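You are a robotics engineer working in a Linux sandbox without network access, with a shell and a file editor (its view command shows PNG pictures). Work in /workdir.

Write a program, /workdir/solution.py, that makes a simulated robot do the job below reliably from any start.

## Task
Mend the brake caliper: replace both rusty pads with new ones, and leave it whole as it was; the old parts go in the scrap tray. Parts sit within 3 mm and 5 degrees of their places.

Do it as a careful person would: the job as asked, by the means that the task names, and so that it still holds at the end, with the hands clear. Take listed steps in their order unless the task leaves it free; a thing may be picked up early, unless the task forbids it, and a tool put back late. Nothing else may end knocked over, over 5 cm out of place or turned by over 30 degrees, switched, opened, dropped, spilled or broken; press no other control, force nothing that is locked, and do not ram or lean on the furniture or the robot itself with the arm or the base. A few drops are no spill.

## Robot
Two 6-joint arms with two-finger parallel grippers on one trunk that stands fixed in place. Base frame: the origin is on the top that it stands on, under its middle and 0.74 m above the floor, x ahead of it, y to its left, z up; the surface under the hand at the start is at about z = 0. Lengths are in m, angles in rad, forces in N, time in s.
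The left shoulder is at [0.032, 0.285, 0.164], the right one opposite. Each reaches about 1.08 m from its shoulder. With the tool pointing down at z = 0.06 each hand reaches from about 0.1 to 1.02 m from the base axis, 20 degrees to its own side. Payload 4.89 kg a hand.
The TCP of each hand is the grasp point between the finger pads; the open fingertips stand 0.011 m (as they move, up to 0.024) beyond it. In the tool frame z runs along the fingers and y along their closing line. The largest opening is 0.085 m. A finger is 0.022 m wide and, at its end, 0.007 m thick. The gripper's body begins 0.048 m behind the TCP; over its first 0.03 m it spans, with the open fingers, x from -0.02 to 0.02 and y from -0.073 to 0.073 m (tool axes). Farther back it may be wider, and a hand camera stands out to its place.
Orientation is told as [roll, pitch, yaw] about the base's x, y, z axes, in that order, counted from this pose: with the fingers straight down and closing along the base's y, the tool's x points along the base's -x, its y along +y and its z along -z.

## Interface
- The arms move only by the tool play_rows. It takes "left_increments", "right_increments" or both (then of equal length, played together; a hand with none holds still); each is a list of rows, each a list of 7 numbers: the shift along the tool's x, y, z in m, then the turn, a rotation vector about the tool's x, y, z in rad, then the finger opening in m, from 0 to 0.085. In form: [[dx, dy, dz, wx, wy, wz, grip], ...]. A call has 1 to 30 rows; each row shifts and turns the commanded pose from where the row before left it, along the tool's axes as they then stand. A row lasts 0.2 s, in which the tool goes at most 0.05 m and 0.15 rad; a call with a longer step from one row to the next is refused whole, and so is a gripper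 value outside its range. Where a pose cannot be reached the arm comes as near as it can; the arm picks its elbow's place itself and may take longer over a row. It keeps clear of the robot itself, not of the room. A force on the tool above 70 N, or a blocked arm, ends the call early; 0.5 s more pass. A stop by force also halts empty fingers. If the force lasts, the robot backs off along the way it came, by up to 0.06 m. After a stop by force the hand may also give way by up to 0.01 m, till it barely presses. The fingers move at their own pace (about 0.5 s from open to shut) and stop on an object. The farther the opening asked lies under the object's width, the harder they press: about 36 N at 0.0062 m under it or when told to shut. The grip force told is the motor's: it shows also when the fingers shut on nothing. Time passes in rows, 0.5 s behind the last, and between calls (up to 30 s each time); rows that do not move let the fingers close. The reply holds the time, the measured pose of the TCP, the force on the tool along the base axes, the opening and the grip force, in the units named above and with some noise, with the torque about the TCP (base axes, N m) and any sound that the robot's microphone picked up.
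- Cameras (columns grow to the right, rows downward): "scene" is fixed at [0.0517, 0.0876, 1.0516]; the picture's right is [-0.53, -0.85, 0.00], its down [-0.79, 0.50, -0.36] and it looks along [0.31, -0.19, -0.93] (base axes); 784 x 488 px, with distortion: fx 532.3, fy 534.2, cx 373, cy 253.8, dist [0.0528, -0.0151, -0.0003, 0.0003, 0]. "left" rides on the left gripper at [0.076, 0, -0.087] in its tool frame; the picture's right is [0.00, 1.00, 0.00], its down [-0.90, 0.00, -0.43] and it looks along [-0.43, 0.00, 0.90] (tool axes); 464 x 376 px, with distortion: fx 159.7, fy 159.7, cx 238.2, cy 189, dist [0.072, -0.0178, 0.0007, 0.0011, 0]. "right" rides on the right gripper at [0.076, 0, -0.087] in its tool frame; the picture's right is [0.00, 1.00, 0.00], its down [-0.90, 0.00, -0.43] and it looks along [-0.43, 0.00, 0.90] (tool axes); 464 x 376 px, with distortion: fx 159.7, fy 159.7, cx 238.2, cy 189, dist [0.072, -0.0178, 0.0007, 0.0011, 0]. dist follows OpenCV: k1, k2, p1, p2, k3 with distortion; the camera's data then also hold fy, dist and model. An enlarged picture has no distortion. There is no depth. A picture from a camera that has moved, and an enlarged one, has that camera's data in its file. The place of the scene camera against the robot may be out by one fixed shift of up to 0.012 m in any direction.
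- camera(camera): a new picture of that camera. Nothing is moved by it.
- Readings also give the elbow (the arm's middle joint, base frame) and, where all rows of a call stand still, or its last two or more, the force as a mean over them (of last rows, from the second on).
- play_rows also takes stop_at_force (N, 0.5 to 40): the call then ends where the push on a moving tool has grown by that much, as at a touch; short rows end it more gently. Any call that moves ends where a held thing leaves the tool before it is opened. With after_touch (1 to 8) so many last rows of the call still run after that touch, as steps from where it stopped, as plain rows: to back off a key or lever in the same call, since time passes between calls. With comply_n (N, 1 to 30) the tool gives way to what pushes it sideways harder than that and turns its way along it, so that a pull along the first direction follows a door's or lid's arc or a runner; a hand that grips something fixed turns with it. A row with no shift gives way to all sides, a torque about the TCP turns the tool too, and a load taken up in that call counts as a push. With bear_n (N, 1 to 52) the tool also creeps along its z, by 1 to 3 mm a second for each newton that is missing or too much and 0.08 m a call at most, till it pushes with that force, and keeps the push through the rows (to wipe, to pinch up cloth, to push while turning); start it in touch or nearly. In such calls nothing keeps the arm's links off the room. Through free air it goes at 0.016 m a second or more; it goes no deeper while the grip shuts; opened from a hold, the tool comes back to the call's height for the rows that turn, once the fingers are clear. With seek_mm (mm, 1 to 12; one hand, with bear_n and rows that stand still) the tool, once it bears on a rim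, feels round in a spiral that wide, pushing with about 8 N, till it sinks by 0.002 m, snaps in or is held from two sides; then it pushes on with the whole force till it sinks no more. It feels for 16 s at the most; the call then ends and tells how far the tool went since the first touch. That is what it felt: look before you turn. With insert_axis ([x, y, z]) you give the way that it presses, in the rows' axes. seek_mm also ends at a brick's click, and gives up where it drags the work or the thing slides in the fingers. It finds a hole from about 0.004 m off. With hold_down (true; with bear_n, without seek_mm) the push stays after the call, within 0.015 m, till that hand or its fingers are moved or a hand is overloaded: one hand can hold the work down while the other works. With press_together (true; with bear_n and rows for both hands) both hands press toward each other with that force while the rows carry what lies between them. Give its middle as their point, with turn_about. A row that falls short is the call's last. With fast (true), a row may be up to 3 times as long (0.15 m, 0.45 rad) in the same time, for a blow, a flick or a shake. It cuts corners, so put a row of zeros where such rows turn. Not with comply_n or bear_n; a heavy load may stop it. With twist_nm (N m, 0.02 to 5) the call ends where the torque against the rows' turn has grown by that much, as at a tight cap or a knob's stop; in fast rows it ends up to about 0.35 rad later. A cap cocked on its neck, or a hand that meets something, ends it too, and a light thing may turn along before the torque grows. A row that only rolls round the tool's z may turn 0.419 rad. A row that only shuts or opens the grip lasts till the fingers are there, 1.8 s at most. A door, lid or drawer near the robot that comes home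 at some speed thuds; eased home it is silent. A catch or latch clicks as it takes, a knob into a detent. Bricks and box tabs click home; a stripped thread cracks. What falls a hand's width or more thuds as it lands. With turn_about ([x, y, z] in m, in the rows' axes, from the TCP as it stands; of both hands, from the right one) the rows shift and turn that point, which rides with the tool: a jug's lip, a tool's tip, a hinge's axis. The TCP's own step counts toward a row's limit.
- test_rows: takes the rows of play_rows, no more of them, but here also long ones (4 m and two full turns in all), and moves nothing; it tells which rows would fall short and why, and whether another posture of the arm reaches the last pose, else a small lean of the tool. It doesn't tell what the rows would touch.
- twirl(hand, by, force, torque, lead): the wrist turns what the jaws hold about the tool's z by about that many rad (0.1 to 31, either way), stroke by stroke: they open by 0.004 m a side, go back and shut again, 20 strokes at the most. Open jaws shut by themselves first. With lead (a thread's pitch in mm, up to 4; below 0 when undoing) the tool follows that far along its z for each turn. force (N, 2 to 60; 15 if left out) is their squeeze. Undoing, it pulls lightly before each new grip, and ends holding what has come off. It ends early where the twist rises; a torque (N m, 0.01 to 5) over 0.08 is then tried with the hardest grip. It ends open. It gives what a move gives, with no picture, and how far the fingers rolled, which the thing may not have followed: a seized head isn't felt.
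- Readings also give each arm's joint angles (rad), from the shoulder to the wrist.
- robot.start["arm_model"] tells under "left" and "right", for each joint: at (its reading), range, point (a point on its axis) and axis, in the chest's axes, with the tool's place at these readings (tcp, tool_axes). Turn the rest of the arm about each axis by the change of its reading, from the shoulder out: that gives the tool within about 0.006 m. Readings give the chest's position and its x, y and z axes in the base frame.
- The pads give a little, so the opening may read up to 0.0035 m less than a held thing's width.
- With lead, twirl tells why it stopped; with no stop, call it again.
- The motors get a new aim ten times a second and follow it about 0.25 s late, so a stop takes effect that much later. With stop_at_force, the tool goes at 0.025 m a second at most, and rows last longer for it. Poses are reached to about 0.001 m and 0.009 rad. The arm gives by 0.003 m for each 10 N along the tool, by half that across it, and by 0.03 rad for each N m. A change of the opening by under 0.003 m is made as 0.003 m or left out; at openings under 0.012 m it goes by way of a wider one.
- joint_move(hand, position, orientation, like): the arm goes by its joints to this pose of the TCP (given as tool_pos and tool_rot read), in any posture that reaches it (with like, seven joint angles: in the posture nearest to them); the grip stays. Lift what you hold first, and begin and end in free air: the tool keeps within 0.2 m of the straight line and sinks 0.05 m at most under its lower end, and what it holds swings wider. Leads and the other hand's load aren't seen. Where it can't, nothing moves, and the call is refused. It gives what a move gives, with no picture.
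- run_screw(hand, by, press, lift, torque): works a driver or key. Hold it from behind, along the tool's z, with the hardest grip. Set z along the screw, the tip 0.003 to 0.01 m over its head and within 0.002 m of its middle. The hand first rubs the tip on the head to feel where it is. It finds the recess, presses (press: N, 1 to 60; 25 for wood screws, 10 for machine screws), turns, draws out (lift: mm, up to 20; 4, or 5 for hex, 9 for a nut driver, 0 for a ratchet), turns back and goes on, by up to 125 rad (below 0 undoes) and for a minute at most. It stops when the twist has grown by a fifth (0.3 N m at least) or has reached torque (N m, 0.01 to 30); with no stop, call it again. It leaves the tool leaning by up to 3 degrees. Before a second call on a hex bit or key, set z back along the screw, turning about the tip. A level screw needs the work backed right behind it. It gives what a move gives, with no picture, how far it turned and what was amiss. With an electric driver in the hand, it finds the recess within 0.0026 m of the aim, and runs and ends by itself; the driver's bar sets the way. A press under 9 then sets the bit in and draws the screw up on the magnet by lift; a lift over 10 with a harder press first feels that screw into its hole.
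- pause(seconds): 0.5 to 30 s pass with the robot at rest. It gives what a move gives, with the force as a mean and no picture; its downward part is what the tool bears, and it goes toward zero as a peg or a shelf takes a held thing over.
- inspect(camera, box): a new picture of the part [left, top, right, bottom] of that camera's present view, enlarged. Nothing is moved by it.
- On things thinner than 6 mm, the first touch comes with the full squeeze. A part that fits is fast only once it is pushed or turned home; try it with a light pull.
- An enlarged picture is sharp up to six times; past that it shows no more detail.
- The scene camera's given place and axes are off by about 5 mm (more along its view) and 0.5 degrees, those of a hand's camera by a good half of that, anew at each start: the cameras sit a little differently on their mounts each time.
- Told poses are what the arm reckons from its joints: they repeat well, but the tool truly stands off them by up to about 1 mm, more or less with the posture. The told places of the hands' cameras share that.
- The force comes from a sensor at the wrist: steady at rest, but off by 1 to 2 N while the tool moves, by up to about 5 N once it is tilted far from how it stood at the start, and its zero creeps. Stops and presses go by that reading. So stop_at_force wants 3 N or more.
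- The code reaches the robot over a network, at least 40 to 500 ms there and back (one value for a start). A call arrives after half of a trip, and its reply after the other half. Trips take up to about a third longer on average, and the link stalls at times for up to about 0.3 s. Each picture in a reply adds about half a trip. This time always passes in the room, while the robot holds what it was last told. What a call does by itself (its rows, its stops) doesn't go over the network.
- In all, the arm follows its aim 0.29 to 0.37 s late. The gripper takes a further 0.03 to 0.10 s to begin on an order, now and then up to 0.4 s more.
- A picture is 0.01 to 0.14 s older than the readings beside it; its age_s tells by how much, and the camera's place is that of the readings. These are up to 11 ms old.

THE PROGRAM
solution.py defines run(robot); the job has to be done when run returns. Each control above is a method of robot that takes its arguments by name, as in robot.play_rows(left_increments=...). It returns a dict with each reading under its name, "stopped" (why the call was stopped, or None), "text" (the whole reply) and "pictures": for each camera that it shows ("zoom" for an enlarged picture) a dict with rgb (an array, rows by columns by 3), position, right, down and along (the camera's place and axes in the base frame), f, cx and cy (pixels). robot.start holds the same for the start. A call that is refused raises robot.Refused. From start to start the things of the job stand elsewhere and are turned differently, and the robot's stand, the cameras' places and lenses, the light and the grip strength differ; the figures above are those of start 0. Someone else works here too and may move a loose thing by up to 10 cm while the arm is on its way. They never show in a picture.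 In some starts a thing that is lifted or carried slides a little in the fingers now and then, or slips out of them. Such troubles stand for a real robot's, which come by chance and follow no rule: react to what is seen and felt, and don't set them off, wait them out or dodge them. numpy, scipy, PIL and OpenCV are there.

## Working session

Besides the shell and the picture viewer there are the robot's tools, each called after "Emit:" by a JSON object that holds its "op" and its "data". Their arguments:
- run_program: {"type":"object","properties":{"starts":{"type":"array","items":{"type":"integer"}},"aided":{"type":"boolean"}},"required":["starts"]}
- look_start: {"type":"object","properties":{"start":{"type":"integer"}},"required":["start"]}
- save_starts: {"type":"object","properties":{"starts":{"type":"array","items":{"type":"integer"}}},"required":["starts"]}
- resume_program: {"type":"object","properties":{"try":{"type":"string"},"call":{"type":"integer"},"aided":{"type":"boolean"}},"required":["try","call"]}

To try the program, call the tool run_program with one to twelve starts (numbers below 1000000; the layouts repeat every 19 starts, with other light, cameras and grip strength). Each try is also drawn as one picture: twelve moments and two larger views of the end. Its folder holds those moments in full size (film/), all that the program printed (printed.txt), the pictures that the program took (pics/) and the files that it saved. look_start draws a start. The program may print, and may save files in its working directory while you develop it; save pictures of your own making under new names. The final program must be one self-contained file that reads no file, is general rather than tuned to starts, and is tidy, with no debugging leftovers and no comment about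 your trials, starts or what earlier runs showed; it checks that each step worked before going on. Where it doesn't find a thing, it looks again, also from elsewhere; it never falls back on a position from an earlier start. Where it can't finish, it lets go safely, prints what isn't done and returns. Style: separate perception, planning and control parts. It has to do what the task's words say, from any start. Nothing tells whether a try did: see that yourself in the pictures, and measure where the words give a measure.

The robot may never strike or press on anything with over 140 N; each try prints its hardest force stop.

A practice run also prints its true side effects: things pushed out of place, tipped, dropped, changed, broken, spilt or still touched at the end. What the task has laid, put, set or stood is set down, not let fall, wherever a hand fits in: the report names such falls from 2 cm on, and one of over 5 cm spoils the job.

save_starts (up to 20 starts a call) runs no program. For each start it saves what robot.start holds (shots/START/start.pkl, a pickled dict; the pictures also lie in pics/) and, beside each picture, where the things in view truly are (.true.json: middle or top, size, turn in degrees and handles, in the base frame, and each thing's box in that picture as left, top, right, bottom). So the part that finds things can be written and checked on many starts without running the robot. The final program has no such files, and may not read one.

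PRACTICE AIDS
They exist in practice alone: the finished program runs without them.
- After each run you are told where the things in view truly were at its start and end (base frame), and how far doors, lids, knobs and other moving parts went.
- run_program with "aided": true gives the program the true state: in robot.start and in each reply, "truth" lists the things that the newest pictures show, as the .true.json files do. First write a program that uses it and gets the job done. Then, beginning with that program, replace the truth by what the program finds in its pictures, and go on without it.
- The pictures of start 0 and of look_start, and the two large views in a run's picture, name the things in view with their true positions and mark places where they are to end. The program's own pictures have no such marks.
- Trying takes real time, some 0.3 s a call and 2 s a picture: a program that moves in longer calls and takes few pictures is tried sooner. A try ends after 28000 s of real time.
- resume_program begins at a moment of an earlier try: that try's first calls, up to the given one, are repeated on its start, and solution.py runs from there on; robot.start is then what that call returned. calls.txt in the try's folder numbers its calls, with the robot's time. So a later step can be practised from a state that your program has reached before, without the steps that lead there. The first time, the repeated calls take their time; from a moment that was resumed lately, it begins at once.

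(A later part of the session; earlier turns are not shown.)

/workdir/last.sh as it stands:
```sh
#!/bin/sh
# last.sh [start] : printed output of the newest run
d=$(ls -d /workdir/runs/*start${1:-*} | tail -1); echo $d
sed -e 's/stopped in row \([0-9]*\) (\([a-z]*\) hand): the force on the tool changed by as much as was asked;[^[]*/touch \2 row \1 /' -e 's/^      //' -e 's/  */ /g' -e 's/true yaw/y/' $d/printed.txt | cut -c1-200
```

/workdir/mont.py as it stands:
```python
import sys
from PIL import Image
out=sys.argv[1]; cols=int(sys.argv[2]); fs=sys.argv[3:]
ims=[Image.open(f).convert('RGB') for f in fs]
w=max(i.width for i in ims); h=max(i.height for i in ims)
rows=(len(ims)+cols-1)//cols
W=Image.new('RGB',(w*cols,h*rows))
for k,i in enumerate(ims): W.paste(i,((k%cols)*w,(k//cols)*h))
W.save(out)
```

Emit:
{"op": "run_program", "data": {"starts": [2,8,4], "aided": true}}

```text
start 2: the program ran to its end; ended at 408 s after 208 calls; force stops 0; side effects: pad old is still touched; picture: runs/014_start2/film.png
truly, at the start (base frame, m): new blue pad middle [0.312, -0.158, 0.054], turned -88.0 degrees; new blue pad middle [0.254, -0.159, 0.054], turned 92.0 degrees; anti-rattle plate middle [0.28, 0.04, 0.123], turned -90.0 degrees; retaining pin middle [0.274, 0.066, 0.119], turned -90.0 degrees; retaining pin middle [0.274, 0.014, 0.119], turned -90.0 degrees; rusty pad middle [0.303, 0.04, 0.096], turned -90.0 degrees; rusty pad middle [0.257, 0.04, 0.096], turned 90.0 degrees; scrap tray inside top [0.265, 0.295, 0.004], turned -90.0 degrees; leaflet middle [0.489, 0.106, 0.133], turned -89.0 degrees; pad stand middle [0.283, -0.159, 0.017], turned -88.0 degrees; four-piston caliper middle [0.28, 0.04, 0.065], turned -90.0 degrees
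truly, at the end (base frame, m): new blue pad middle [0.312, -0.158, 0.054], turned -88.0 degrees; new blue pad middle [0.254, -0.159, 0.054], turned 92.0 degrees; anti-rattle plate middle [0.14, -0.15, 0.011], turned 1.0 degrees; retaining pin middle [0.196, 0.066, 0.118], turned -90.0 degrees; retaining pin middle [0.196, 0.014, 0.115], turned -91.0 degrees; rusty pad middle [0.519, 0.298, 0.311], turned 27.0 degrees; rusty pad middle [0.232, 0.345, 0.008], turned -180.0 degrees; scrap tray inside top [0.265, 0.295, 0.004], turned -90.0 degrees; four-piston caliper middle [0.28, 0.04, 0.065], turned -90.0 degrees; leaflet middle [0.489, 0.106, 0.133], turned -89.0 degrees; pad stand middle [0.283, -0.159, 0.017], turned -88.0 degrees; scrap tray middle [0.265, 0.295, 0.014], turned -90.0 degrees
1s] right jaws 0 -> 4.8 41.0 at [ 24.5  -0.6 139.8] [ 0.   -0.    0.   90.13] F [-0.1 -0.5 -0.1]
      [164 329s] fit rusty pad 2 like 0.78 edge 0.95  [ 23.25  -0.6  236.5 ] [   0.56   89.65 -155.89] err [-0.22  1.04 -0.38] true yaw -90.0 tilt 60 0.2s
      [171 341s] left jaws 0 -> 7.7 42.6 at [ 21.3   7.6 268.8] [-60.1   -0.08   0.    89.84] F [ 0.8  2.3 -0.8]
      [172 343s] right jaws 19 -> 18.9 0.0 at [ 22.79 -78.   281.9 ] [59.93 -0.02  0.   89.88] F [-0.1  1.4 -4.3]
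  the right arm did not get where it was sent
      [181 368s] left jaws 0 -> 7.7 42.9 at [ 35.3    0.49 282.4 ] [-52.07  -0.18   0.    26.8 ] F [-0.2  0.2 -3.1]
scrap: rusty pad
  the right arm did not get where it was sent
      [184 371s] left jaws 0 -> 7.7 43.2 at [ 35.3    0.49 282.4 ] [-52.07  -0.18   0.    26.8 ] F [-0.6  0.5 -3.3]
scrap: rusty pad
  the right arm did not get where it was sent
      [187 375s] left jaws 0 -> 7.7 41.8 at [ 35.3    0.49 282.4 ] [-52.07  -0.18   0.    26.8 ] F [ 0.   0.4 -3.2]
scrap: rusty pad
  the right arm did not get where it was sent
      [190 378s] left jaws 0 -> 7.7 42.9 at [ 35.3    0.49 282.4 ] [-52.07  -0.18   0.    26.8 ] F [-0.2  0.7 -2.9]
scrap: rusty pad
  the right arm did not get where it was sent
      [193 382s] left jaws 0 -> 7.7 43.0 at [ 35.3    0.49 282.4 ] [-52.07  -0.18   0.    26.8 ] F [ 0.   0.6 -3.1]
scrap: rusty pad
  the right arm did not get where it was sent
      [196 386s] left jaws 0 -> 7.7 43.7 at [ 35.3    0.49 282.4 ] [-52.07  -0.18   0.    26.8 ] F [-0.2  0.7 -3. ]
  the right arm did not get where it was sent
      [201 399s] left jaws 0 -> 7.7 43.0 at [222.93 249.48 359.3 ] [-0.13 -0.13  0.   26.87] F [-0.3 -0.4 -2.6]
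  the right arm did not get where it was sent
      [204 403s] left jaws 0 -> 7.7 42.8 at [222.93 249.48 359.3 ] [-0.13 -0.13  0.   26.87] F [-0.1 -0.3 -2.4]
  the right arm did not get where it was sent
      [206 406s] left jaws 0 -> 7.7 43.0 at [222.93 249.48 359.3 ] [-0.13 -0.13  0.   26.87] F [-0.2 -0.4 -2.5]
  the right arm did not get where it was sent
      [208 408s] left jaws 0 -> 7.7 42.6 at [222.93 249.48 359.3 ] [-0.13 -0.13  0.   26.87] F [ 0.  -0.4 -2.6]
Not done: a anti-rattle plate is not in its place.
Not done: a pin is not in its place.
Not done: a pin is not in its place.
Not done: a rusty pad is not in its place.
Not done: a new pad is not in its place.
Not done: a new pad is not in its place.
The job could not be finished and checked.
      [208 408s] END cpu 26s wall 421s

start 8: the program ran to its end; ended at 863 s after 384 calls; force stops 0; side effects: none; picture: runs/014_start8/film.png
truly, at the start (base frame, m): new blue pad middle [0.326, -0.285, 0.054], turned -94.0 degrees; new blue pad middle [0.268, -0.282, 0.054], turned 86.0 degrees; anti-rattle plate middle [0.38, -0.06, 0.123], turned -90.0 degrees; retaining pin middle [0.374, -0.034, 0.119], turned -90.0 degrees; retaining pin middle [0.374, -0.086, 0.119], turned -90.0 degrees; rusty pad middle [0.403, -0.06, 0.096], turned -90.0 degrees; rusty pad middle [0.357, -0.06, 0.096], turned 90.0 degrees; scrap tray inside top [0.365, 0.195, 0.004], turned -90.0 degrees; leaflet middle [0.64, 0.057, 0.133], turned -88.0 degrees; four-piston caliper middle [0.38, -0.06, 0.065], turned -90.0 degrees; scrap tray middle [0.365, 0.195, 0.014], turned -90.0 degrees
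truly, at the end (base frame, m): new blue pad middle [0.409, -0.058, 0.096], turned -86.0 degrees; new blue pad middle [0.373, -0.06, 0.096], turned 94.0 degrees; anti-rattle plate middle [0.392, -0.059, 0.123], turned -86.0 degrees; retaining pin middle [0.383, -0.034, 0.12], turned -86.0 degrees; retaining pin middle [0.387, -0.086, 0.12], turned -86.0 degrees; rusty pad middle [0.326, 0.229, 0.01], turned 0.0 degrees; rusty pad middle [0.372, 0.148, 0.008], turned 91.0 degrees; scrap tray inside top [0.365, 0.195, 0.004], turned -90.0 degrees; four-piston caliper middle [0.391, -0.059, 0.065], turned -86.0 degrees; leaflet middle [0.64, 0.057, 0.133], turned -88.0 degrees; pad stand middle [0.294, -0.283, 0.017], turned -93.0 degrees; scrap tray middle [0.365, 0.195, 0.014], turned -90.0 degrees
uch as was asked; the c [424.3  20.1 136.6]
      [341 771s] fit caliper 2 like 0.84 edge 0.81  [391.01 -59.17  -0.  ] [ 0.   -0.    4.56] err [ 0.01 -0.17 -0.5 ] true yaw -86.0 tilt 0 0.5s
      [341 771s] fit pin 2 like 0.75 edge 0.80  [-73.87 -24.08 117.8 ] [ 4.9   0.3  -3.32] err [ 0.78 -0.07 -2.54] true yaw -89.0 tilt 93 0.4s
      [345 782s] right jaws 0 -> 11.8 28.3 at [-78.2 -24.5 137. ] [ -0.08  -0.64   0.   183.18] F [-0.4 -0.3  0.2]
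      [349 790s] stop stopped in row 6 (right hand): the force on the tool changed by as much as was asked; the  [339.6 -89.1 138.6]
      [350 792s] right jaws 24 -> 23.7 0.0 at [-53.73 -25.84 138.2 ] [  0.24  -0.1    0.   184.56] F [-0.7  0.3 -0.1]
      [354 797s] fit caliper 2 like 0.89 edge 0.87  [391.39 -59.03  -0.  ] [ 0.  -0.   4.6] err [ 0.39 -0.03 -0.5 ] true yaw -86.0 tilt 0 0.4s
      [354 797s] fit pin 2 like 0.69 edge 0.71  [-51.01 -26.46 118.47] [-9.04  7.43  0.  ] err [-0.32 -0.41 -7.26] true yaw -86.0 tilt 91 0.4s
push home: pin
      [358 803s] fit caliper 2 like 0.82 edge 0.74  [391.31 -58.89  -0.  ] [ 0.   -0.    4.21] err [ 0.31  0.11 -0.5 ] true yaw -86.0 tilt 0 0.4s
      [358 803s] fit pin 2 like 0.80 edge 0.91  [-127.51   28.44  101.8 ] [  1.68 -12.47  -1.77] err [-0.52 -0.21  0.39] true yaw -88.0 tilt 101 0.4s
      [365 818s] right jaws 0 -> 11.8 27.9 at [-136.02   29.36  119.8 ] [  0.39 -10.71   0.   182.38] F [-0.7 -0.3 -0.4]
      [369 831s] stop stopped in row 7 (right hand): the force on the tool changed by as much as was asked; the  [336.2 -37.  138.3]
      [370 833s] right jaws 24 -> 23.7 0.1 at [-53.55  25.89 138.5 ] [  0.01  -0.11   0.   183.99] F [-1.1 -0.1 -0.8]
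      [374 840s] fit caliper 2 like 0.85 edge 0.86  [391.58 -58.73  -0.  ] [ 0.  -0.   4.5] err [ 0.58  0.27 -0.5 ] true yaw -86.0 tilt 0 0.4s
      [374 840s] fit pin 2 like 0.75 edge 0.81  [-50.92  25.17 118.62] [-2.33 -0.7  -0.54] err [ 0.23 -0.55 -0.83] true yaw -86.0 tilt 91 0.4s
review: caliper
  the right arm did not get where it was sent
review: caliper
  the right arm did not get where it was sent
review: caliper
  the right arm did not get where it was sent
review: caliper
  the right arm did not get where it was sent
review: caliper
  the right arm did not get where it was sent
review: caliper
  the right arm did not get where it was sent
  the right arm did not get where it was sent
  the right arm did not get where it was sent
The job could not be finished and checked.
      [384 863s] END cpu 36s wall 983s

start 4: the program ran to its end; ended at 676 s after 333 calls; force stops 0; side effects: none; picture: runs/014_start4/film.png
truly, at the start (base frame, m): new blue pad middle [0.475, -0.228, 0.054], turned -122.0 degrees; new blue pad middle [0.426, -0.197, 0.054], turned 58.0 degrees; anti-rattle plate middle [0.38, 0.04, 0.123], turned -90.0 degrees; retaining pin middle [0.374, 0.066, 0.119], turned -90.0 degrees; retaining pin middle [0.374, 0.014, 0.119], turned -90.0 degrees; rusty pad middle [0.403, 0.04, 0.096], turned -90.0 degrees; rusty pad middle [0.357, 0.04, 0.096], turned 90.0 degrees; scrap tray inside top [0.365, 0.295, 0.004], turned -90.0 degrees; leaflet middle [0.617, 0.153, 0.133], turned -94.0 degrees; pad stand middle [0.451, -0.212, 0.017], turned -122.0 degrees; scrap tray middle [0.365, 0.295, 0.014], turned -90.0 degrees; four-piston caliper middle [0.38, 0.04, 0.065], turned -90.0 degrees
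truly, at the end (base frame, m): new blue pad middle [0.399, 0.041, 0.096], turned -91.0 degrees; new blue pad middle [0.362, 0.041, 0.096], turned 89.0 degrees; anti-rattle plate middle [0.337, -0.102, 0.011], turned -27.0 degrees; retaining pin middle [0.297, 0.065, 0.113], turned -88.0 degrees; retaining pin middle [0.296, 0.015, 0.111], turned -90.0 degrees; rusty pad middle [0.394, 0.251, 0.008], turned 0.0 degrees; rusty pad middle [0.333, 0.336, 0.008], turned -180.0 degrees; scrap tray inside top [0.365, 0.295, 0.004], turned -90.0 degrees; leaflet middle [0.617, 0.153, 0.133], turned -94.0 degrees; pad stand middle [0.451, -0.212, 0.017], turned -122.0 degrees; scrap tray middle [0.365, 0.295, 0.014], turned -90.0 degrees; four-piston caliper middle [0.38, 0.04, 0.065], turned -90.0 degrees
 1.8  -0.51] true yaw -90.0 tilt 0 0.1s
      [265 507s] fit new pad 2 like 0.93 edge 0.98  [ 21.84  -0.55 154.2 ] [   1.22   -0.66 -179.12] err [-0.88  0.46  0.11] true yaw -90.0 tilt 1 0.2s
      [272 530s] stop stopped in row 30 (right hand): the force on the tool changed by as much as was asked; the [404.9  41.7 139.6]
      [273 531s] right jaws 17 -> 16.8 0.1 at [ 25.29   0.37 139.61] [-0.05  0.29  0.   88.81] F [-0.6  0.2  0.5]
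      [275 534s] fit caliper 1 like 0.81 edge 0.66  [380.44  41.26  -0.01] [-0.    0.   -0.28] err [ 0.44  1.26 -0.51] true yaw -90.0 tilt 0 0.3s
      [276 534s] fit new pad 2 like 0.86 edge 0.98  [22.78  1.37 49.2 ] [ -0.09  -1.58 179.09] err [-1.33  0.82 -0.82] true yaw -91.0 tilt 0 0.2s
      [276 534s] fit new pad 2 like 0.86 edge 1.00  [22.72  0.29 49.36] [  0.    -0.   179.07] err [-1.34  0.55 -0.65] true yaw -91.0 tilt 0 0.1s
seat: anti-rattle plate
  no hand can take the anti-rattle plate to its place
find: anti-rattle plate
      [286 558s] fit anti-rattle plate 3 like 0.92 edge 1.00  [ -42.77 -144.03    1.67] [-152.16  -93.09   -3.65] err [  0.19  -0.07 -20.32] true yaw -27.0 tilt 0 0.4s
seat: anti-rattle plate
  no hand can take the anti-rattle plate to its place
find: anti-rattle plate
      [297 584s] fit anti-rattle plate 3 like 0.92 edge 0.97  [ -42.99 -143.9     1.29] [-92.38 150.98   2.98] err [  0.05   0.18 -20.7 ] true yaw -27.0 tilt 0 0.5s
seat: anti-rattle plate
  no hand can take the anti-rattle plate to its place
find: anti-rattle plate
      [308 610s] fit anti-rattle plate 3 like 0.92 edge 0.98  [ -42.95 -144.08    1.35] [-92.42 151.04   3.01] err [  0.07  -0.   -20.64] true yaw -27.0 tilt 0 0.4s
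seat: anti-rattle plate
  no hand can take the anti-rattle plate to its place
find: anti-rattle plate
      [319 636s] fit anti-rattle plate 3 like 0.93 edge 0.99  [ -42.72 -143.79    1.39] [-92.66 151.32   2.32] err [  0.29   0.18 -20.6 ] true yaw -27.0 tilt 0 0.4s
seat: anti-rattle plate
  no hand can take the anti-rattle plate to its place
find: anti-rattle plate
      [330 662s] fit anti-rattle plate 3 like 0.91 edge 0.96  [ -42.93 -144.06    1.16] [-92.48 151.11   2.87] err [  0.09  -0.   -20.83] true yaw -27.0 tilt 0 0.5s
seat: anti-rattle plate
  no hand can take the anti-rattle plate to its place
Not done: a anti-rattle plate is not in its place.
Not done: a pin is not in its place.
Not done: a pin is not in its place.
The job could not be finished and checked.
      [333 676s] END cpu 57s wall 733s
```

```bash
cd /workdir && ./last.sh 8 | grep -v 'fit caliper' | sed -n '19,125p' | sed -e 's/\[ /[/g' -e 's/\(\.[0-9]\)[0-9]/\1/g' -e 's/ like / /' | cut -c1-150
```

```text
[79 171s] right jaws 24 -> 23.7 0.0 at [-133.5 25.4 138.1 ] [-0.2 -0.1 0. 180.2] F [-0.4 -0.5 -0.4]
[83 176s] fit pin 2 0.8 edge 0.9 [-129.3 25.0 114.4] [-0.8 -3.6 0.0] err [0.4 -0.5 0.2] y -90.0 tilt 93 0.4s
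lay aside: anti-rattle plate
[91 199s] fit anti-rattle plate 2 0.8 edge 0.9 [-0.1 -0.0 111.6] [-0.3 1.2 0.1] err [0.2 0.8 -0.3] y -90.0 tilt 0 0.2s
[91 199s] fit anti-rattle plate 2 0.8 edge 0.9 [-0.3 -0.0 111.7] [-0. 0. 0.1] err [-0.1 0.7 -0.2] y -90.0 tilt 0 0.1s
[98 213s] right jaws 0 -> 20.0 27.9 at [-0.4 -0.7 140.6 ] [-0.1 0.3 0. 0.1] F [-0.2 -0.2 -0.3]
[102 234s] stop touch right row 25 [160.2 30. 28.6]
[103 236s] right jaws 32 -> 31.8 0.1 at [-219.6 89.9 28.5 ] [0. -0.1 0. 90.1] F [-0.1 -0.3 -0.7]
[107 241s] fit anti-rattle plate 2 0.9 edge 0.8 [-220.1 90.5 -1.1] [-1.6 0.9 90.0] err [-1.4 0.9 -1.1] y 0.0 tilt 0 0.1s
[107 241s] fit anti-rattle plate 2 0.9 edge 0.8 [-220.1 90.7 -1.3] [-0. -0. 90.1] err [-1.3 0.8 -1.4 ] y 0.0 tilt 0 0.1s
scrap: rusty pad
[113 258s] fit rusty pad 2 0.6 edge 0.8 [-24.1 3.2 52.2 ] [1.2 -0.3 0.2] err [-0.0 1.6 2.1] y 90.0 tilt 0 0.2s
[113 258s] fit rusty pad 2 0.6 edge 0.8 [-24.0 1.1 51.2] [0. -0. -0.4] err [0.2 0.4 1.2 ] y 90.0 tilt 0 0.1s
[120 272s] left jaws 0 -> 4.8 26.3 at [-23.5 1.6 140.9] [0.3 -0.3 0. -90.4] F [-0.3 -0.1 -0.7]
[123 281s] fit scrap tray 1 0.8 edge 0.8 [-16.4 252.5 0. ] [-0. -0. -0.1] err [-1.5 -3.1 -0. ] y -90.0 tilt 0 0.1s
[127 298s] stop touch left row 28 [335.2 150.1 53.8]
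[130 302s] left jaws 17 -> 17.0 0.4 at [-44.7 211.6 52.5] [0.4 -57.2 0. -89.9] F [-0.7 1.5 -1.3]
[136 316s] fit scrap tray 2 0.9 edge 0.9 [-16.2 258.3 0. ] [-0. -0. -0.1] err [-1.2 2.6 -0. ] y -90.0 tilt 0 0.1s
[136 316s] fit rusty pad 2 0.8 edge 0.9 [36.5 210.4 9.5] [-0.0 -89.6 -0.6] err [-0.5 0.1 3.3 ] y 90.0 tilt 90 0.1s
[136 316s] fit rusty pad 2 0.8 edge 0.9 [36.5 210.4 9.6] [-0.3 -90. -0.3] err [-0.5 0.2 3.1] y 90.0 tilt 90 0.1s
scrap: rusty pad
[141 323s] fit rusty pad 2 0.7 edge 0.8 [24.9 1.7 51.2] [1.3 1.0 -179.6] err [-0.3 0.7 1.1] y -90.0 tilt 0 0.2s
[141 323s] fit rusty pad 2 0.7 edge 0.9 [24.0 0.5 50.5] [0. 0. -179.9] err [-0.5 0.1 0.5] y -90.0 tilt 0 0.1s
[148 337s] left jaws 0 -> 4.8 25.7 at [23.8 0.3 140.2] [0. -0. 0. -90.1] F [0.3 0.3 -0.2]
[151 346s] fit scrap tray 1 0.8 edge 0.8 [-16.3 255.5 0. ] [-0. -0. -0.1] err [-1.2 0.2 -0. ] y -90.0 tilt 0 0.1s
[155 363s] stop touch left row 20 [332.5 266.3 63.9]
[156 365s] left jaws 17 -> 17.0 0.8 at [-47.6 326.7 63.8] [-57.0 -0.2 0. 0.2] F [-0.7 1.2 -1. ]
[162 379s] fit scrap tray 2 0.5 edge 0.5 REJECT [-15.0 257.4 0. ] [-0. -0. -0.0] err [0.1 2.1 -0. ] y -90.0 tilt 0 0.1s
 the scrap tray is not where it was expected
find: scrap tray
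[164 382s] fit scrap tray 1 0.6 edge 0.6 [-16.1 267.8 0.0] [-0. -0. -0.2] err [-1.0 12.4 -0. ] y -90.0 tilt 0 0.1s
seat: new pad
[171 399s] fit pad stand 2 0.9 edge 0.9 [-83.2 -222.8 0. ] [-0. -0. -3.1] err [-0.5 -0.2 -0. ] y -94.0 tilt 0 0.1s
[171 399s] fit new pad 2 0.9 edge 0.9 [-120.4 -220.3 8.6 ] [0.6 2.9 -3.4] err [-0.9 0.4 0.2] y 86.0 tilt 3 0.2s
[171 399s] fit new pad 2 0.9 edge 0.8 [-120.3 -221.1 8.8] [0.0 3. -3.1] err [-0.7 0.1 0.5] y 86.0 tilt 3 0.1s
[178 412s] right jaws 0 -> 4.8 26.3 at [-115.7 -221.2 98.8] [0.1 3.2 -0. 86.9] F [0. 1. -0.3]
[183 422s] fit new pad 2 0.8 edge 0.9 [-21.2 -1.6 154.8] [0.0 -0.8 0.6] err [-1.5 -0.6 0.9] y 90.0 tilt 0 0.2s
[190 447s] stop touch right row 30 [355.6 -58.8 141. ]
[193 451s] right jaws 17 -> 16.6 0.0 at [-24.4 0.0 139.7] [0.0 0.6 -0. 89.5 ] F [-0.6 0. -0.3]
[196 454s] fit new pad 2 0.8 edge 0.9 [-22.4 2.1 48.4] [1.7 -1.2 -1.0] err [-0.7 1.0 -1.4] y 90.0 tilt 1 0.2s
[196 454s] fit new pad 2 0.8 edge 0.9 [-23.8 0.4 48.7] [0. -0. -0.9] err [-1.1 0.6 -1.2] y 90.0 tilt 1 0.1s
seat: new pad
[202 465s] fit pad stand 2 0.9 edge 0.9 [-84.0 -224.5 0. ] [-0. -0. -2.9] err [-0.5 -0.3 -0. ] y -93.0 tilt 0 0.1s
[202 465s] fit new pad 2 0.8 edge 0.8 [-46.4 -226.1 8.6] [-5.5 0.1 177.0] err [-0.3 0.5 0.2] y -93.0 tilt 3 0.2s
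[202 465s] fit new pad 2 0.8 edge 0.8 [-47.2 -226.0 8.3] [-4.6 0.1 177.1] err [-0.5 0.5 -0.0] y -93.0 tilt 3 0.1s
[209 479s] right jaws 0 -> 4.8 26.2 at [-52.5 -224.8 97.8] [-0.1 -2.9 0. 86.9] F [0.1 0. 0.1]
[214 488s] fit new pad 2 0.9 edge 0.9 [20.6 -1.0 155.4] [0.9 -0.0 -179.5] err [-1.9 -0.0 0.3] y -90.0 tilt 0 0.2s
[221 512s] stop touch right row 26 [404.5 -57.5 147.3]
[223 515s] right jaws 17 -> 16.6 0.0 at [25.0 1.4 147.2] [0.1 0.5 -0. 89.6] F [-0.3 -0.4 -0.2]
[226 518s] fit new pad 2 0.8 edge 0.9 [22.7 1.2 49.1] [-1.3 -1.7 179.8] err [-2.1 0.3 -0.9] y -90.0 tilt 1 0.2s
[226 518s] fit new pad 2 0.8 edge 0.9 [21.6 0.0 49.4] [-0. -0. 179.8] err [-2.6 0.0 -0.5] y -90.0 tilt 1 0.1s
seat: new pad
[230 522s] fit new pad 2 0.7 edge 0.8 [24.0 3.3 51.4] [0.9 0.7 -178.7] err [-0.6 2.9 1.4 ] y -90.0 tilt 1 0.2s
[230 522s] fit new pad 2 0.8 edge 0.8 [23.1 2.1 51.1] [-0. -0. -178.4] err [-1.0 2.0 1.1] y -90.0 tilt 1 0.1s
[235 533s] right jaws 0 -> 5.2 26.1 at [23.5 1.9 141.0] [-0.2 -0.5 0. 91.5 ] F [2.8 -0.2 -0.2]
[239 541s] fit new pad 2 0.9 edge 0.9 [21.5 -2.2 153.9] [1.9 -0.6 -179.5] err [-2.2 0.1 -0.2] y -90.0 tilt 1 0.2s
[245 556s] stop touch right row 6 [405.1 -56.5 200.5]
[250 563s] stop touch right row 4 [406.5 -56.9 200.6]
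[256 580s] stop touch right row 30 [403.7 -57.4 141.2]
[258 583s] right jaws 17 -> 16.6 0.1 at [25.1 1.4 141.1] [0.2 0.5 -0. 89.7] F [-0.4 -0.1 -0.6]
[261 586s] fit new pad 2 0.8 edge 0.9 [21.3 0.6 49.5] [1.5 -0.9 179.2] err [-1.5 0.5 -0.3] y -90.0 tilt 0 0.2s
[261 586s] fit new pad 2 0.8 edge 0.9 [22.7 -0.0 49.5 ] [-0. -0. 179.5] err [-0.9 0.3 -0.5 ] y -90.0 tilt 0 0.1s
seat: anti-rattle plate
[267 599s] fit anti-rattle plate 2 0.9 edge 0.9 [-218.2 91.2 -0.7] [-1.6 0.8 89.6] err [-1.3 0.8 -0.7] y 0.0 tilt 0 0.1s
[267 599s] fit anti-rattle plate 2 0.9 edge 0.8 [-218.2 91.5 -1.0] [-0. 0. 89.7] err [-1.2 0.7 -1.0] y 0.0 tilt 0 0.1s
[274 612s] right jaws 0 -> 20.0 28.1 at [-217.6 92.2 27.8] [-0.1 -0. 0. 90.7 ] F [-0.9 0.5 -0.7]
[279 623s] fit anti-rattle plate 2 0.8 edge 0.7 [-0.4 0.4 162.0] [1.0 -2.8 0.3] err [0.2 0.3 0.0] y -90.0 tilt 0 0.2s
[285 639s] stop touch right row 13 [381.6 -59.5 140.8]
[286 641s] right jaws 32 -> 31.8 0.1 at [2.3 -0.6 140.6] [-1.3 2.5 0. -0.3] F [-1. 0.5 0. ]
[289 644s] fit anti-rattle plate 2 0.8 edge 0.8 [0.7 -0.0 111.8] [-0.4 0.9 -0.4] err [-0.1 1.1 -0.1] y -90.0 tilt 0 0.2s
[289 644s] fit anti-rattle plate 2 0.8 edge 0.8 [0.5 -0.0 111.8] [-0. 0. -0.5] err [-0.4 1.0 -0.1] y -90.0 tilt 0 0.1s
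push home: pin
[293 658s] stop touch left row 7 [418.4 18.2 136.7]
[303 678s] fit pin 2 0.8 edge 0.9 [-127.9 -23.1 106.7] [2.8 -9.5 -1.8] err [-0.2 -0.0 1.0] y -92.0 tilt 98 0.5s
[310 693s] right jaws 0 -> 11.8 28.1 at [-134.8 -22.1 125.2] [-0.5 -7.2 0. 178.9] F [-0.1 -1.3 -0.3]
[315 706s] stop touch right row 3 [326.3 -87.6 136.4]
[316 708s] right jaws 24 -> 23.3 0.0 at [-54.0 -27.6 136.5] [-0.9 2.5 0. 181.2] F [-2.7 -0.6 -0.6]
 the caliper is not where it was expected
find: caliper
push home: pin
[331 751s] stop touch left row 7 [424.3 20.1 136.6]
[341 771s] fit pin 2 0.7 edge 0.8 [-73.8 -24.0 117.8 ] [4.9 0.3 -3.3] err [0.7 -0.0 -2.5] y -89.0 tilt 93 0.4s
[345 782s] right jaws 0 -> 11.8 28.3 at [-78.2 -24.5 137. ] [-0.0 -0.6 0. 183.1] F [-0.4 -0.3 0.2]
[349 790s] stop touch right row 6 [339.6 -89.1 138.6]
[350 792s] right jaws 24 -> 23.7 0.0 at [-53.7 -25.8 138.2 ] [0.2 -0.1 0. 184.5] F [-0.7 0.3 -0.1]
[354 797s] fit pin 2 0.6 edge 0.7 [-51.0 -26.4 118.4] [-9.0 7.4 0. ] err [-0.3 -0.4 -7.2] y -86.0 tilt 91 0.4s
push home: pin
[358 803s] fit pin 2 0.8 edge 0.9 [-127.5 28.4 101.8 ] [1.6 -12.4 -1.7] err [-0.5 -0.2 0.3] y -88.0 tilt 101 0.4s
[365 818s] right jaws 0 -> 11.8 27.9 at [-136.0 29.3 119.8 ] [0.3 -10.7 0. 182.3] F [-0.7 -0.3 -0.4]
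[369 831s] stop touch right row 7 [336.2 -37. 138.3]
[370 833s] right jaws 24 -> 23.7 0.1 at [-53.5 25.8 138.5 ] [0.0 -0.1 0. 183.9] F [-1.1 -0.1 -0.8]
[374 840s] fit pin 2 0.7 edge 0.8 [-50.9 25.1 118.6] [-2.3 -0.7 -0.5] err [0.2 -0.5 -0.8] y -86.0 tilt 91 0.4s
review: caliper
 the right arm did not get where it was sent
review: caliper
 the right arm did not get where it was sent
review: caliper
 the right arm did not get where it was sent
review: caliper
 the right arm did not get where it was sent
review: caliper
 the right arm did not get where it was sent
review: caliper
 the right arm did not get where it was sent
 the right arm did not get where it was sent
 the right arm did not get where it was sent
The job could not be finished and checked.
```

View /workdir/runs/014_start8/film.png

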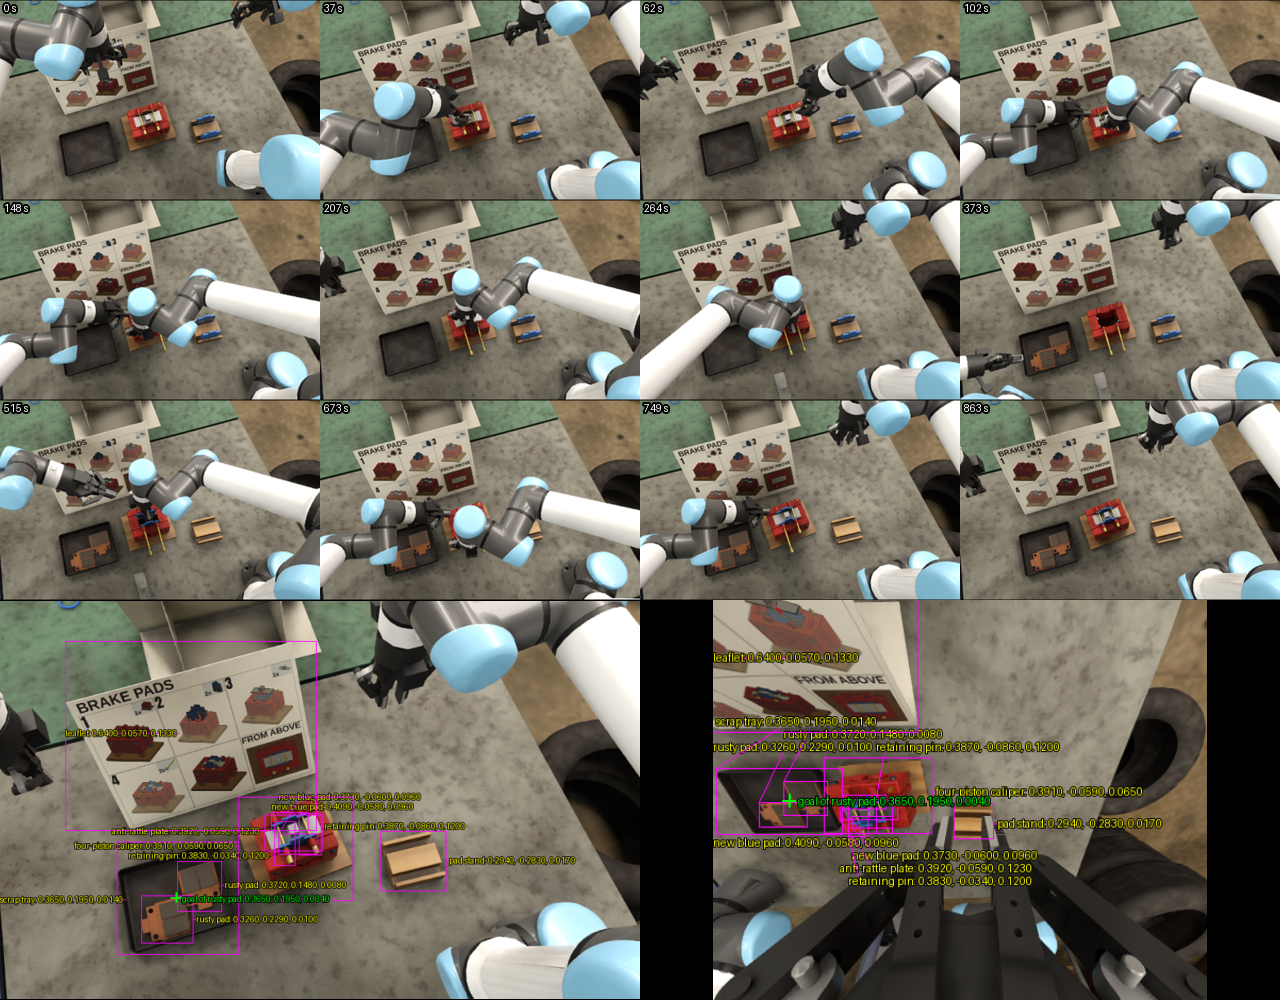

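```bash
cd /workdir && f() { sed -e 's/\[ /[/g' -e 's/\(\.[0-9]\)[0-9]/\1/g' -e 's/ like / /' | cut -c1-220; }; ./last.sh 2 | grep -v 'fit ' | awk '/scrap/{n++} n==2' | f | cut -c1-200 | uniq -f2 | head -14; echo; ./last.sh 4 | grep -E 'SOUND|left the|^ the|^ no|^[a-z]|scrap tray|anti' | head -32 | f | cut -c1-130; cd runs/014_start8; python ../../mont.py /tmp/a.png 2 fit_162_*.jpg $(ls fit_214_*.jpg | tail -1) $(ls fit_226_*.jpg | tail -1) $(ls fit_279*.jpg | tail -1)
```

```text
scrap: rusty pad
 the right arm did not get where it was sent

find: caliper
find: pad stand
find: scrap tray
[10 14s] fit scrap tray 1 0.7 edge 0.7 [-20.5 251.7 0. ] [0. 0. 0.3] err [2.6 -0.9 -0. ] y -90.0 tilt 0 0.1s
survey: caliper
 the caliper is not where it was expected
find: caliper
survey: caliper
draw: pin
draw: pin
lay aside: anti-rattle plate
[91 169s] fit anti-rattle plate 2 0.8 edge 0.9 [0.2 -0.1 111.0] [-0.0 1.3 -0.0] err [0.9 0.3 -0.9] y -90.0 tilt 0 0.2s
[91 169s] fit anti-rattle plate 2 0.8 edge 0.9 [0.0 -0.1 111.1] [0. 0. -0.1] err [0.4 0.2 -0.8] y -90.0 tilt 0 0.1s
[100 188s] SOUND heard thud
[100 188s] stop stopped in row 17 (right hand): the held thing left the tool; the commanded pose is now th [328.5 -124.1 208.9]
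 the right arm stopped in row 17 (right hand): the held thing left the tool; the commanded pose is now the measured one
find: anti-rattle plate
[109 203s] fit anti-rattle plate 3 0.9 edge 0.9 [-43.8 -142.9 1.2] [-91.9 151.4 2.8] err [0.0 -0.0 -20.7] y -27.0 tilt 0 0.5s
scrap: rusty pad
[123 235s] fit scrap tray 1 0.8 edge 0.8 [-15.9 253.0 0.0] [0. -0. -0.1] err [-1.5 -2.3 -0. ] y -90.0 tilt 0 0.1s
[138 272s] fit scrap tray 2 0.6 edge 0.6 [-14.9 255.1 0. ] [0. -0. -0.1] err [-0.5 -0.1 -0. ] y -90.0 tilt 0 0.1s
scrap: rusty pad
[153 300s] fit scrap tray 1 0.8 edge 0.8 [-16.1 256.1 0. ] [0. -0. -0.1] err [-1.6 0.7 -0. ] y -90.0 tilt 0 0.1s
[167 335s] fit scrap tray 2 0.7 edge 0.7 [-17.0 254.8 0. ] [-0. -0. -0.4] err [-2.5 -0.6 -0. ] y -90.0 tilt 0 0.1s
seat: new pad
seat: new pad
seat: new pad
seat: anti-rattle plate
 no hand can take the anti-rattle plate to its place
find: anti-rattle plate
[286 558s] fit anti-rattle plate 3 0.9 edge 1.0 [-42.7 -144.0 1.6] [-152.1 -93.0 -3.6] err [0.1 -0.0 -20.3] y -27.0 tilt 0 0.4s
seat: anti-rattle plate
```

View /tmp/a.png

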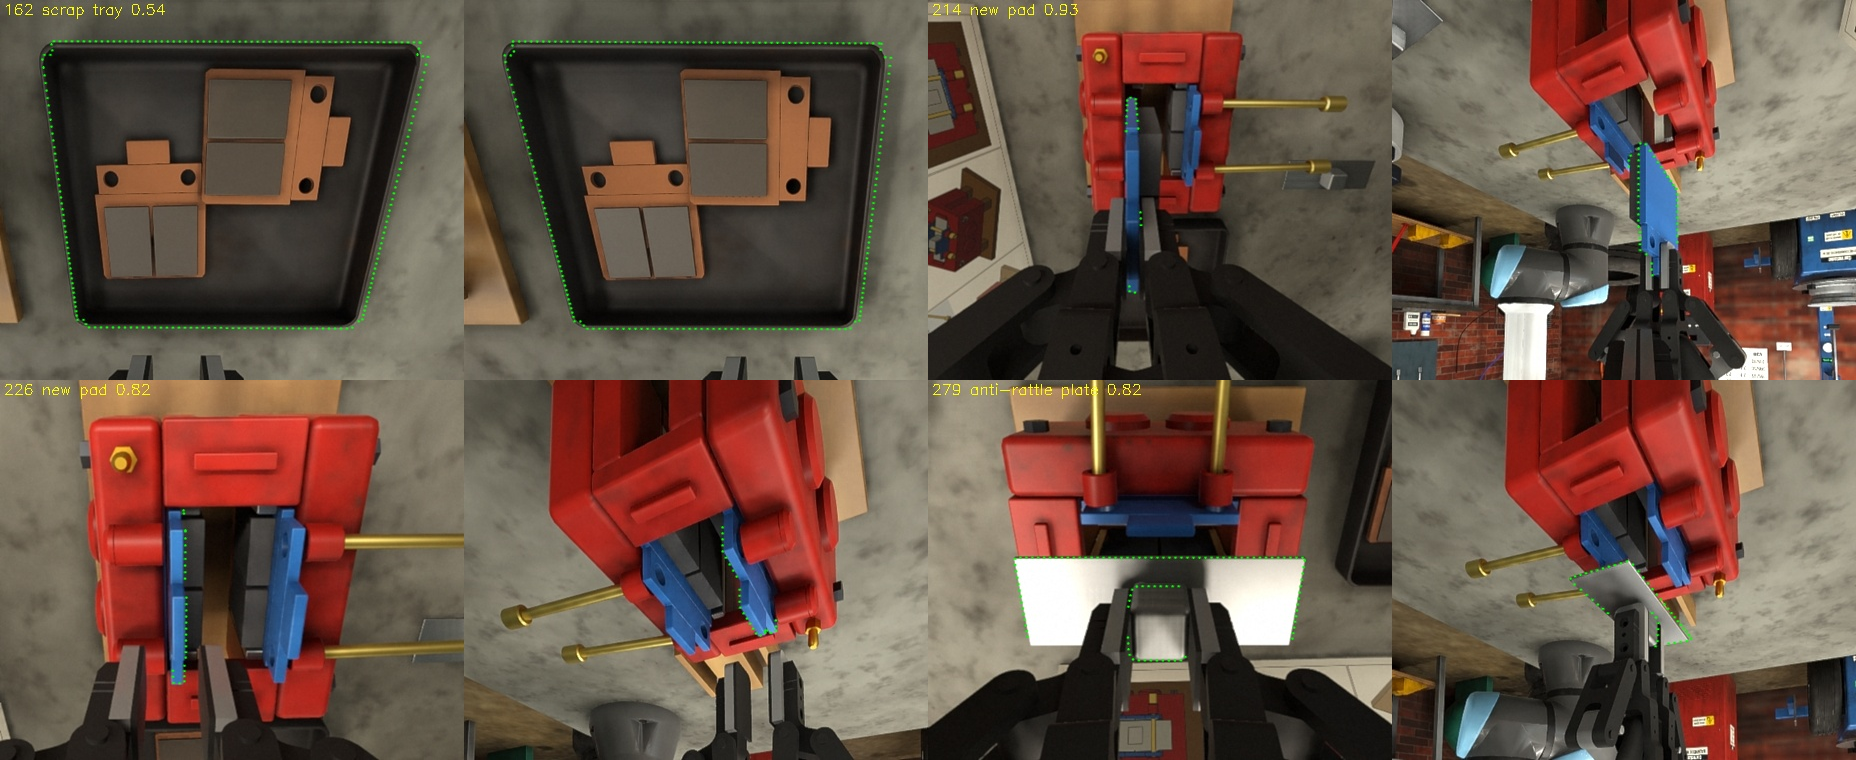

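```bash
cd /workdir && f() { sed -e 's/\[ /[/g' -e 's/\(\.[0-9]\)[0-9]/\1/g' -e 's/ like / /' | cut -c1-220; }; ./last.sh 2 | grep -v 'fit ' | awk '/^scrap/{n++} n==2' | f | cut -c1-200 | uniq -f2 | head -14; ./last.sh 4 | sed -n '2,12p' | f | cut -c1-150; tail -3 runs/014_start2/calls.txt
```

```text
scrap: rusty pad
[118 245s] left jaws 0 -> 4.8 40.8 at [-23.9 0.1 140.8 ] [-0.2 -0.1 0. -89.7] F [0.1 1. 3.7]
[125 272s] stop touch left row 27 [232.5 309.9 54.8]
[126 273s] left jaws 17 -> 17.3 0.2 at [-47.0 270.3 54.6 ] [57.0 -0.1 0. 0.1] F [0.4 -1.4 0.3]
find: caliper
[4 5s] fit caliper 1 0.9 edge 0.9 [388.5 42.2 -0. ] [-0. -0. 0.0] err [8.5 2.2 -0.5 ] y -90.0 tilt 0 0.6s
find: pad stand
[7 10s] fit pad stand 1 0.8 edge 0.9 [71.4 -252.4 -0. ] [0. -0. -32.5] err [9.1 1.9 -0. ] y -122.0 tilt 0 0.1s
find: scrap tray
[10 14s] fit scrap tray 1 0.7 edge 0.7 [-20.5 251.7 0. ] [0. 0. 0.3] err [2.6 -0.9 -0. ] y -90.0 tilt 0 0.1s
survey: caliper
[12 18s] fit caliper 1 0.8 edge 0.8 [381.4 38.6 0. ] [-0. -0. 0.1] err [1.4 -1.3 -0.5 ] y -90.0 tilt 0 0.2s
[20 33s] mount [1.0 -2.4 1.0 1.8 0.6 1.1 ] [0.8 0.7 0.7 0.9] [379.7 40.5] 0.0
[23 42s] fit caliper 1 0.3 edge 0.0 REJECT [372.1 41.8 0. ] [0. 0. -0.3] err [-7.9 1.8 -0.5 ] y -90.0 tilt 0 0.2s
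 the caliper is not where it was expected
206 405.7 s play_rows
207 406.9 s play_rows
208 408.4 s play_rows
```

```bash
cd /workdir && f() { sed -e 's/\[ /[/g' -e 's/\(\.[0-9]\)[0-9]/\1/g' -e 's/ like / /' | cut -c1-220; }; ./last.sh 2 | grep -v 'fit ' | awk '/^scrap/{n++} n==3' | f | cut -c1-200 | uniq -f2 | head -12; cd runs/014_start2; python ../../mont.py /tmp/a.png 2 $(ls fit_164*.jpg | tail -1) ../014_start4/fit_023*.jpg
```

```text
scrap: rusty pad
[133 286s] test left hand would fall short: row 4 (row 4: the arm would meet the robot's body; short by 0.02 m and 0.37 rad; no clear posture reaches the last pose from here; it does w
[134 286s] test left hand would fall short: row 4 (row 4: the arm would meet the robot's body; short by 0.01 m and 0.56 rad; no clear posture reaches the last pose from here; it does w
[135 286s] test left hand would fall short: row 4 (row 4: the arm would meet the robot's body; short by 0.11 m and 0.68 rad; no clear posture reaches the last pose from here; it does w
[136 286s] test left hand would fall short: row 4 (row 4: joint 6 at its end (1 is at the shoulder); short by 0.0 m and 0.59 rad; another posture of the arm reaches the last pose)
[137 286s] test left hand would fall short: row 4 (row 4: the arm would meet the robot's body; short by 0.01 m and 0.66 rad; no clear posture reaches the last pose from here; it does w
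[138 286s] test left hand would fall short: row 4 (row 4: the arm would meet the robot's body; short by 0.17 m and 0.7 rad; no clear posture reaches the last pose from here; it does wi
[139 286s] test left hand would fall short: row 4 (row 4: the arm would meet the robot's body; short by 0.06 m and 0.49 rad; no clear posture reaches the last pose from here; it does w
[140 286s] test left hand would fall short: row 4 (row 4: the arm would meet the robot's body; short by 0.08 m and 0.41 rad; no clear posture reaches the last pose from here; it does w
[142 292s] test right hand would fall short: row 4 (row 4: joint 3 at its end (1 is at the shoulder); short by 0.03 m and 0.24 rad; no clear posture reaches the last pose from here; it
[143 292s] test right hand would fall short: row 4 (row 4: the arm is stretched; short by 0.04 m and 0.24 rad; no clear posture reaches the last pose from here; it does with the tool t
[144 292s] test right hand would fall short: row 4 (row 4: the arm would meet the robot's body; short by 0.03 m and 0.27 rad; no clear posture reaches the last pose from here)
```

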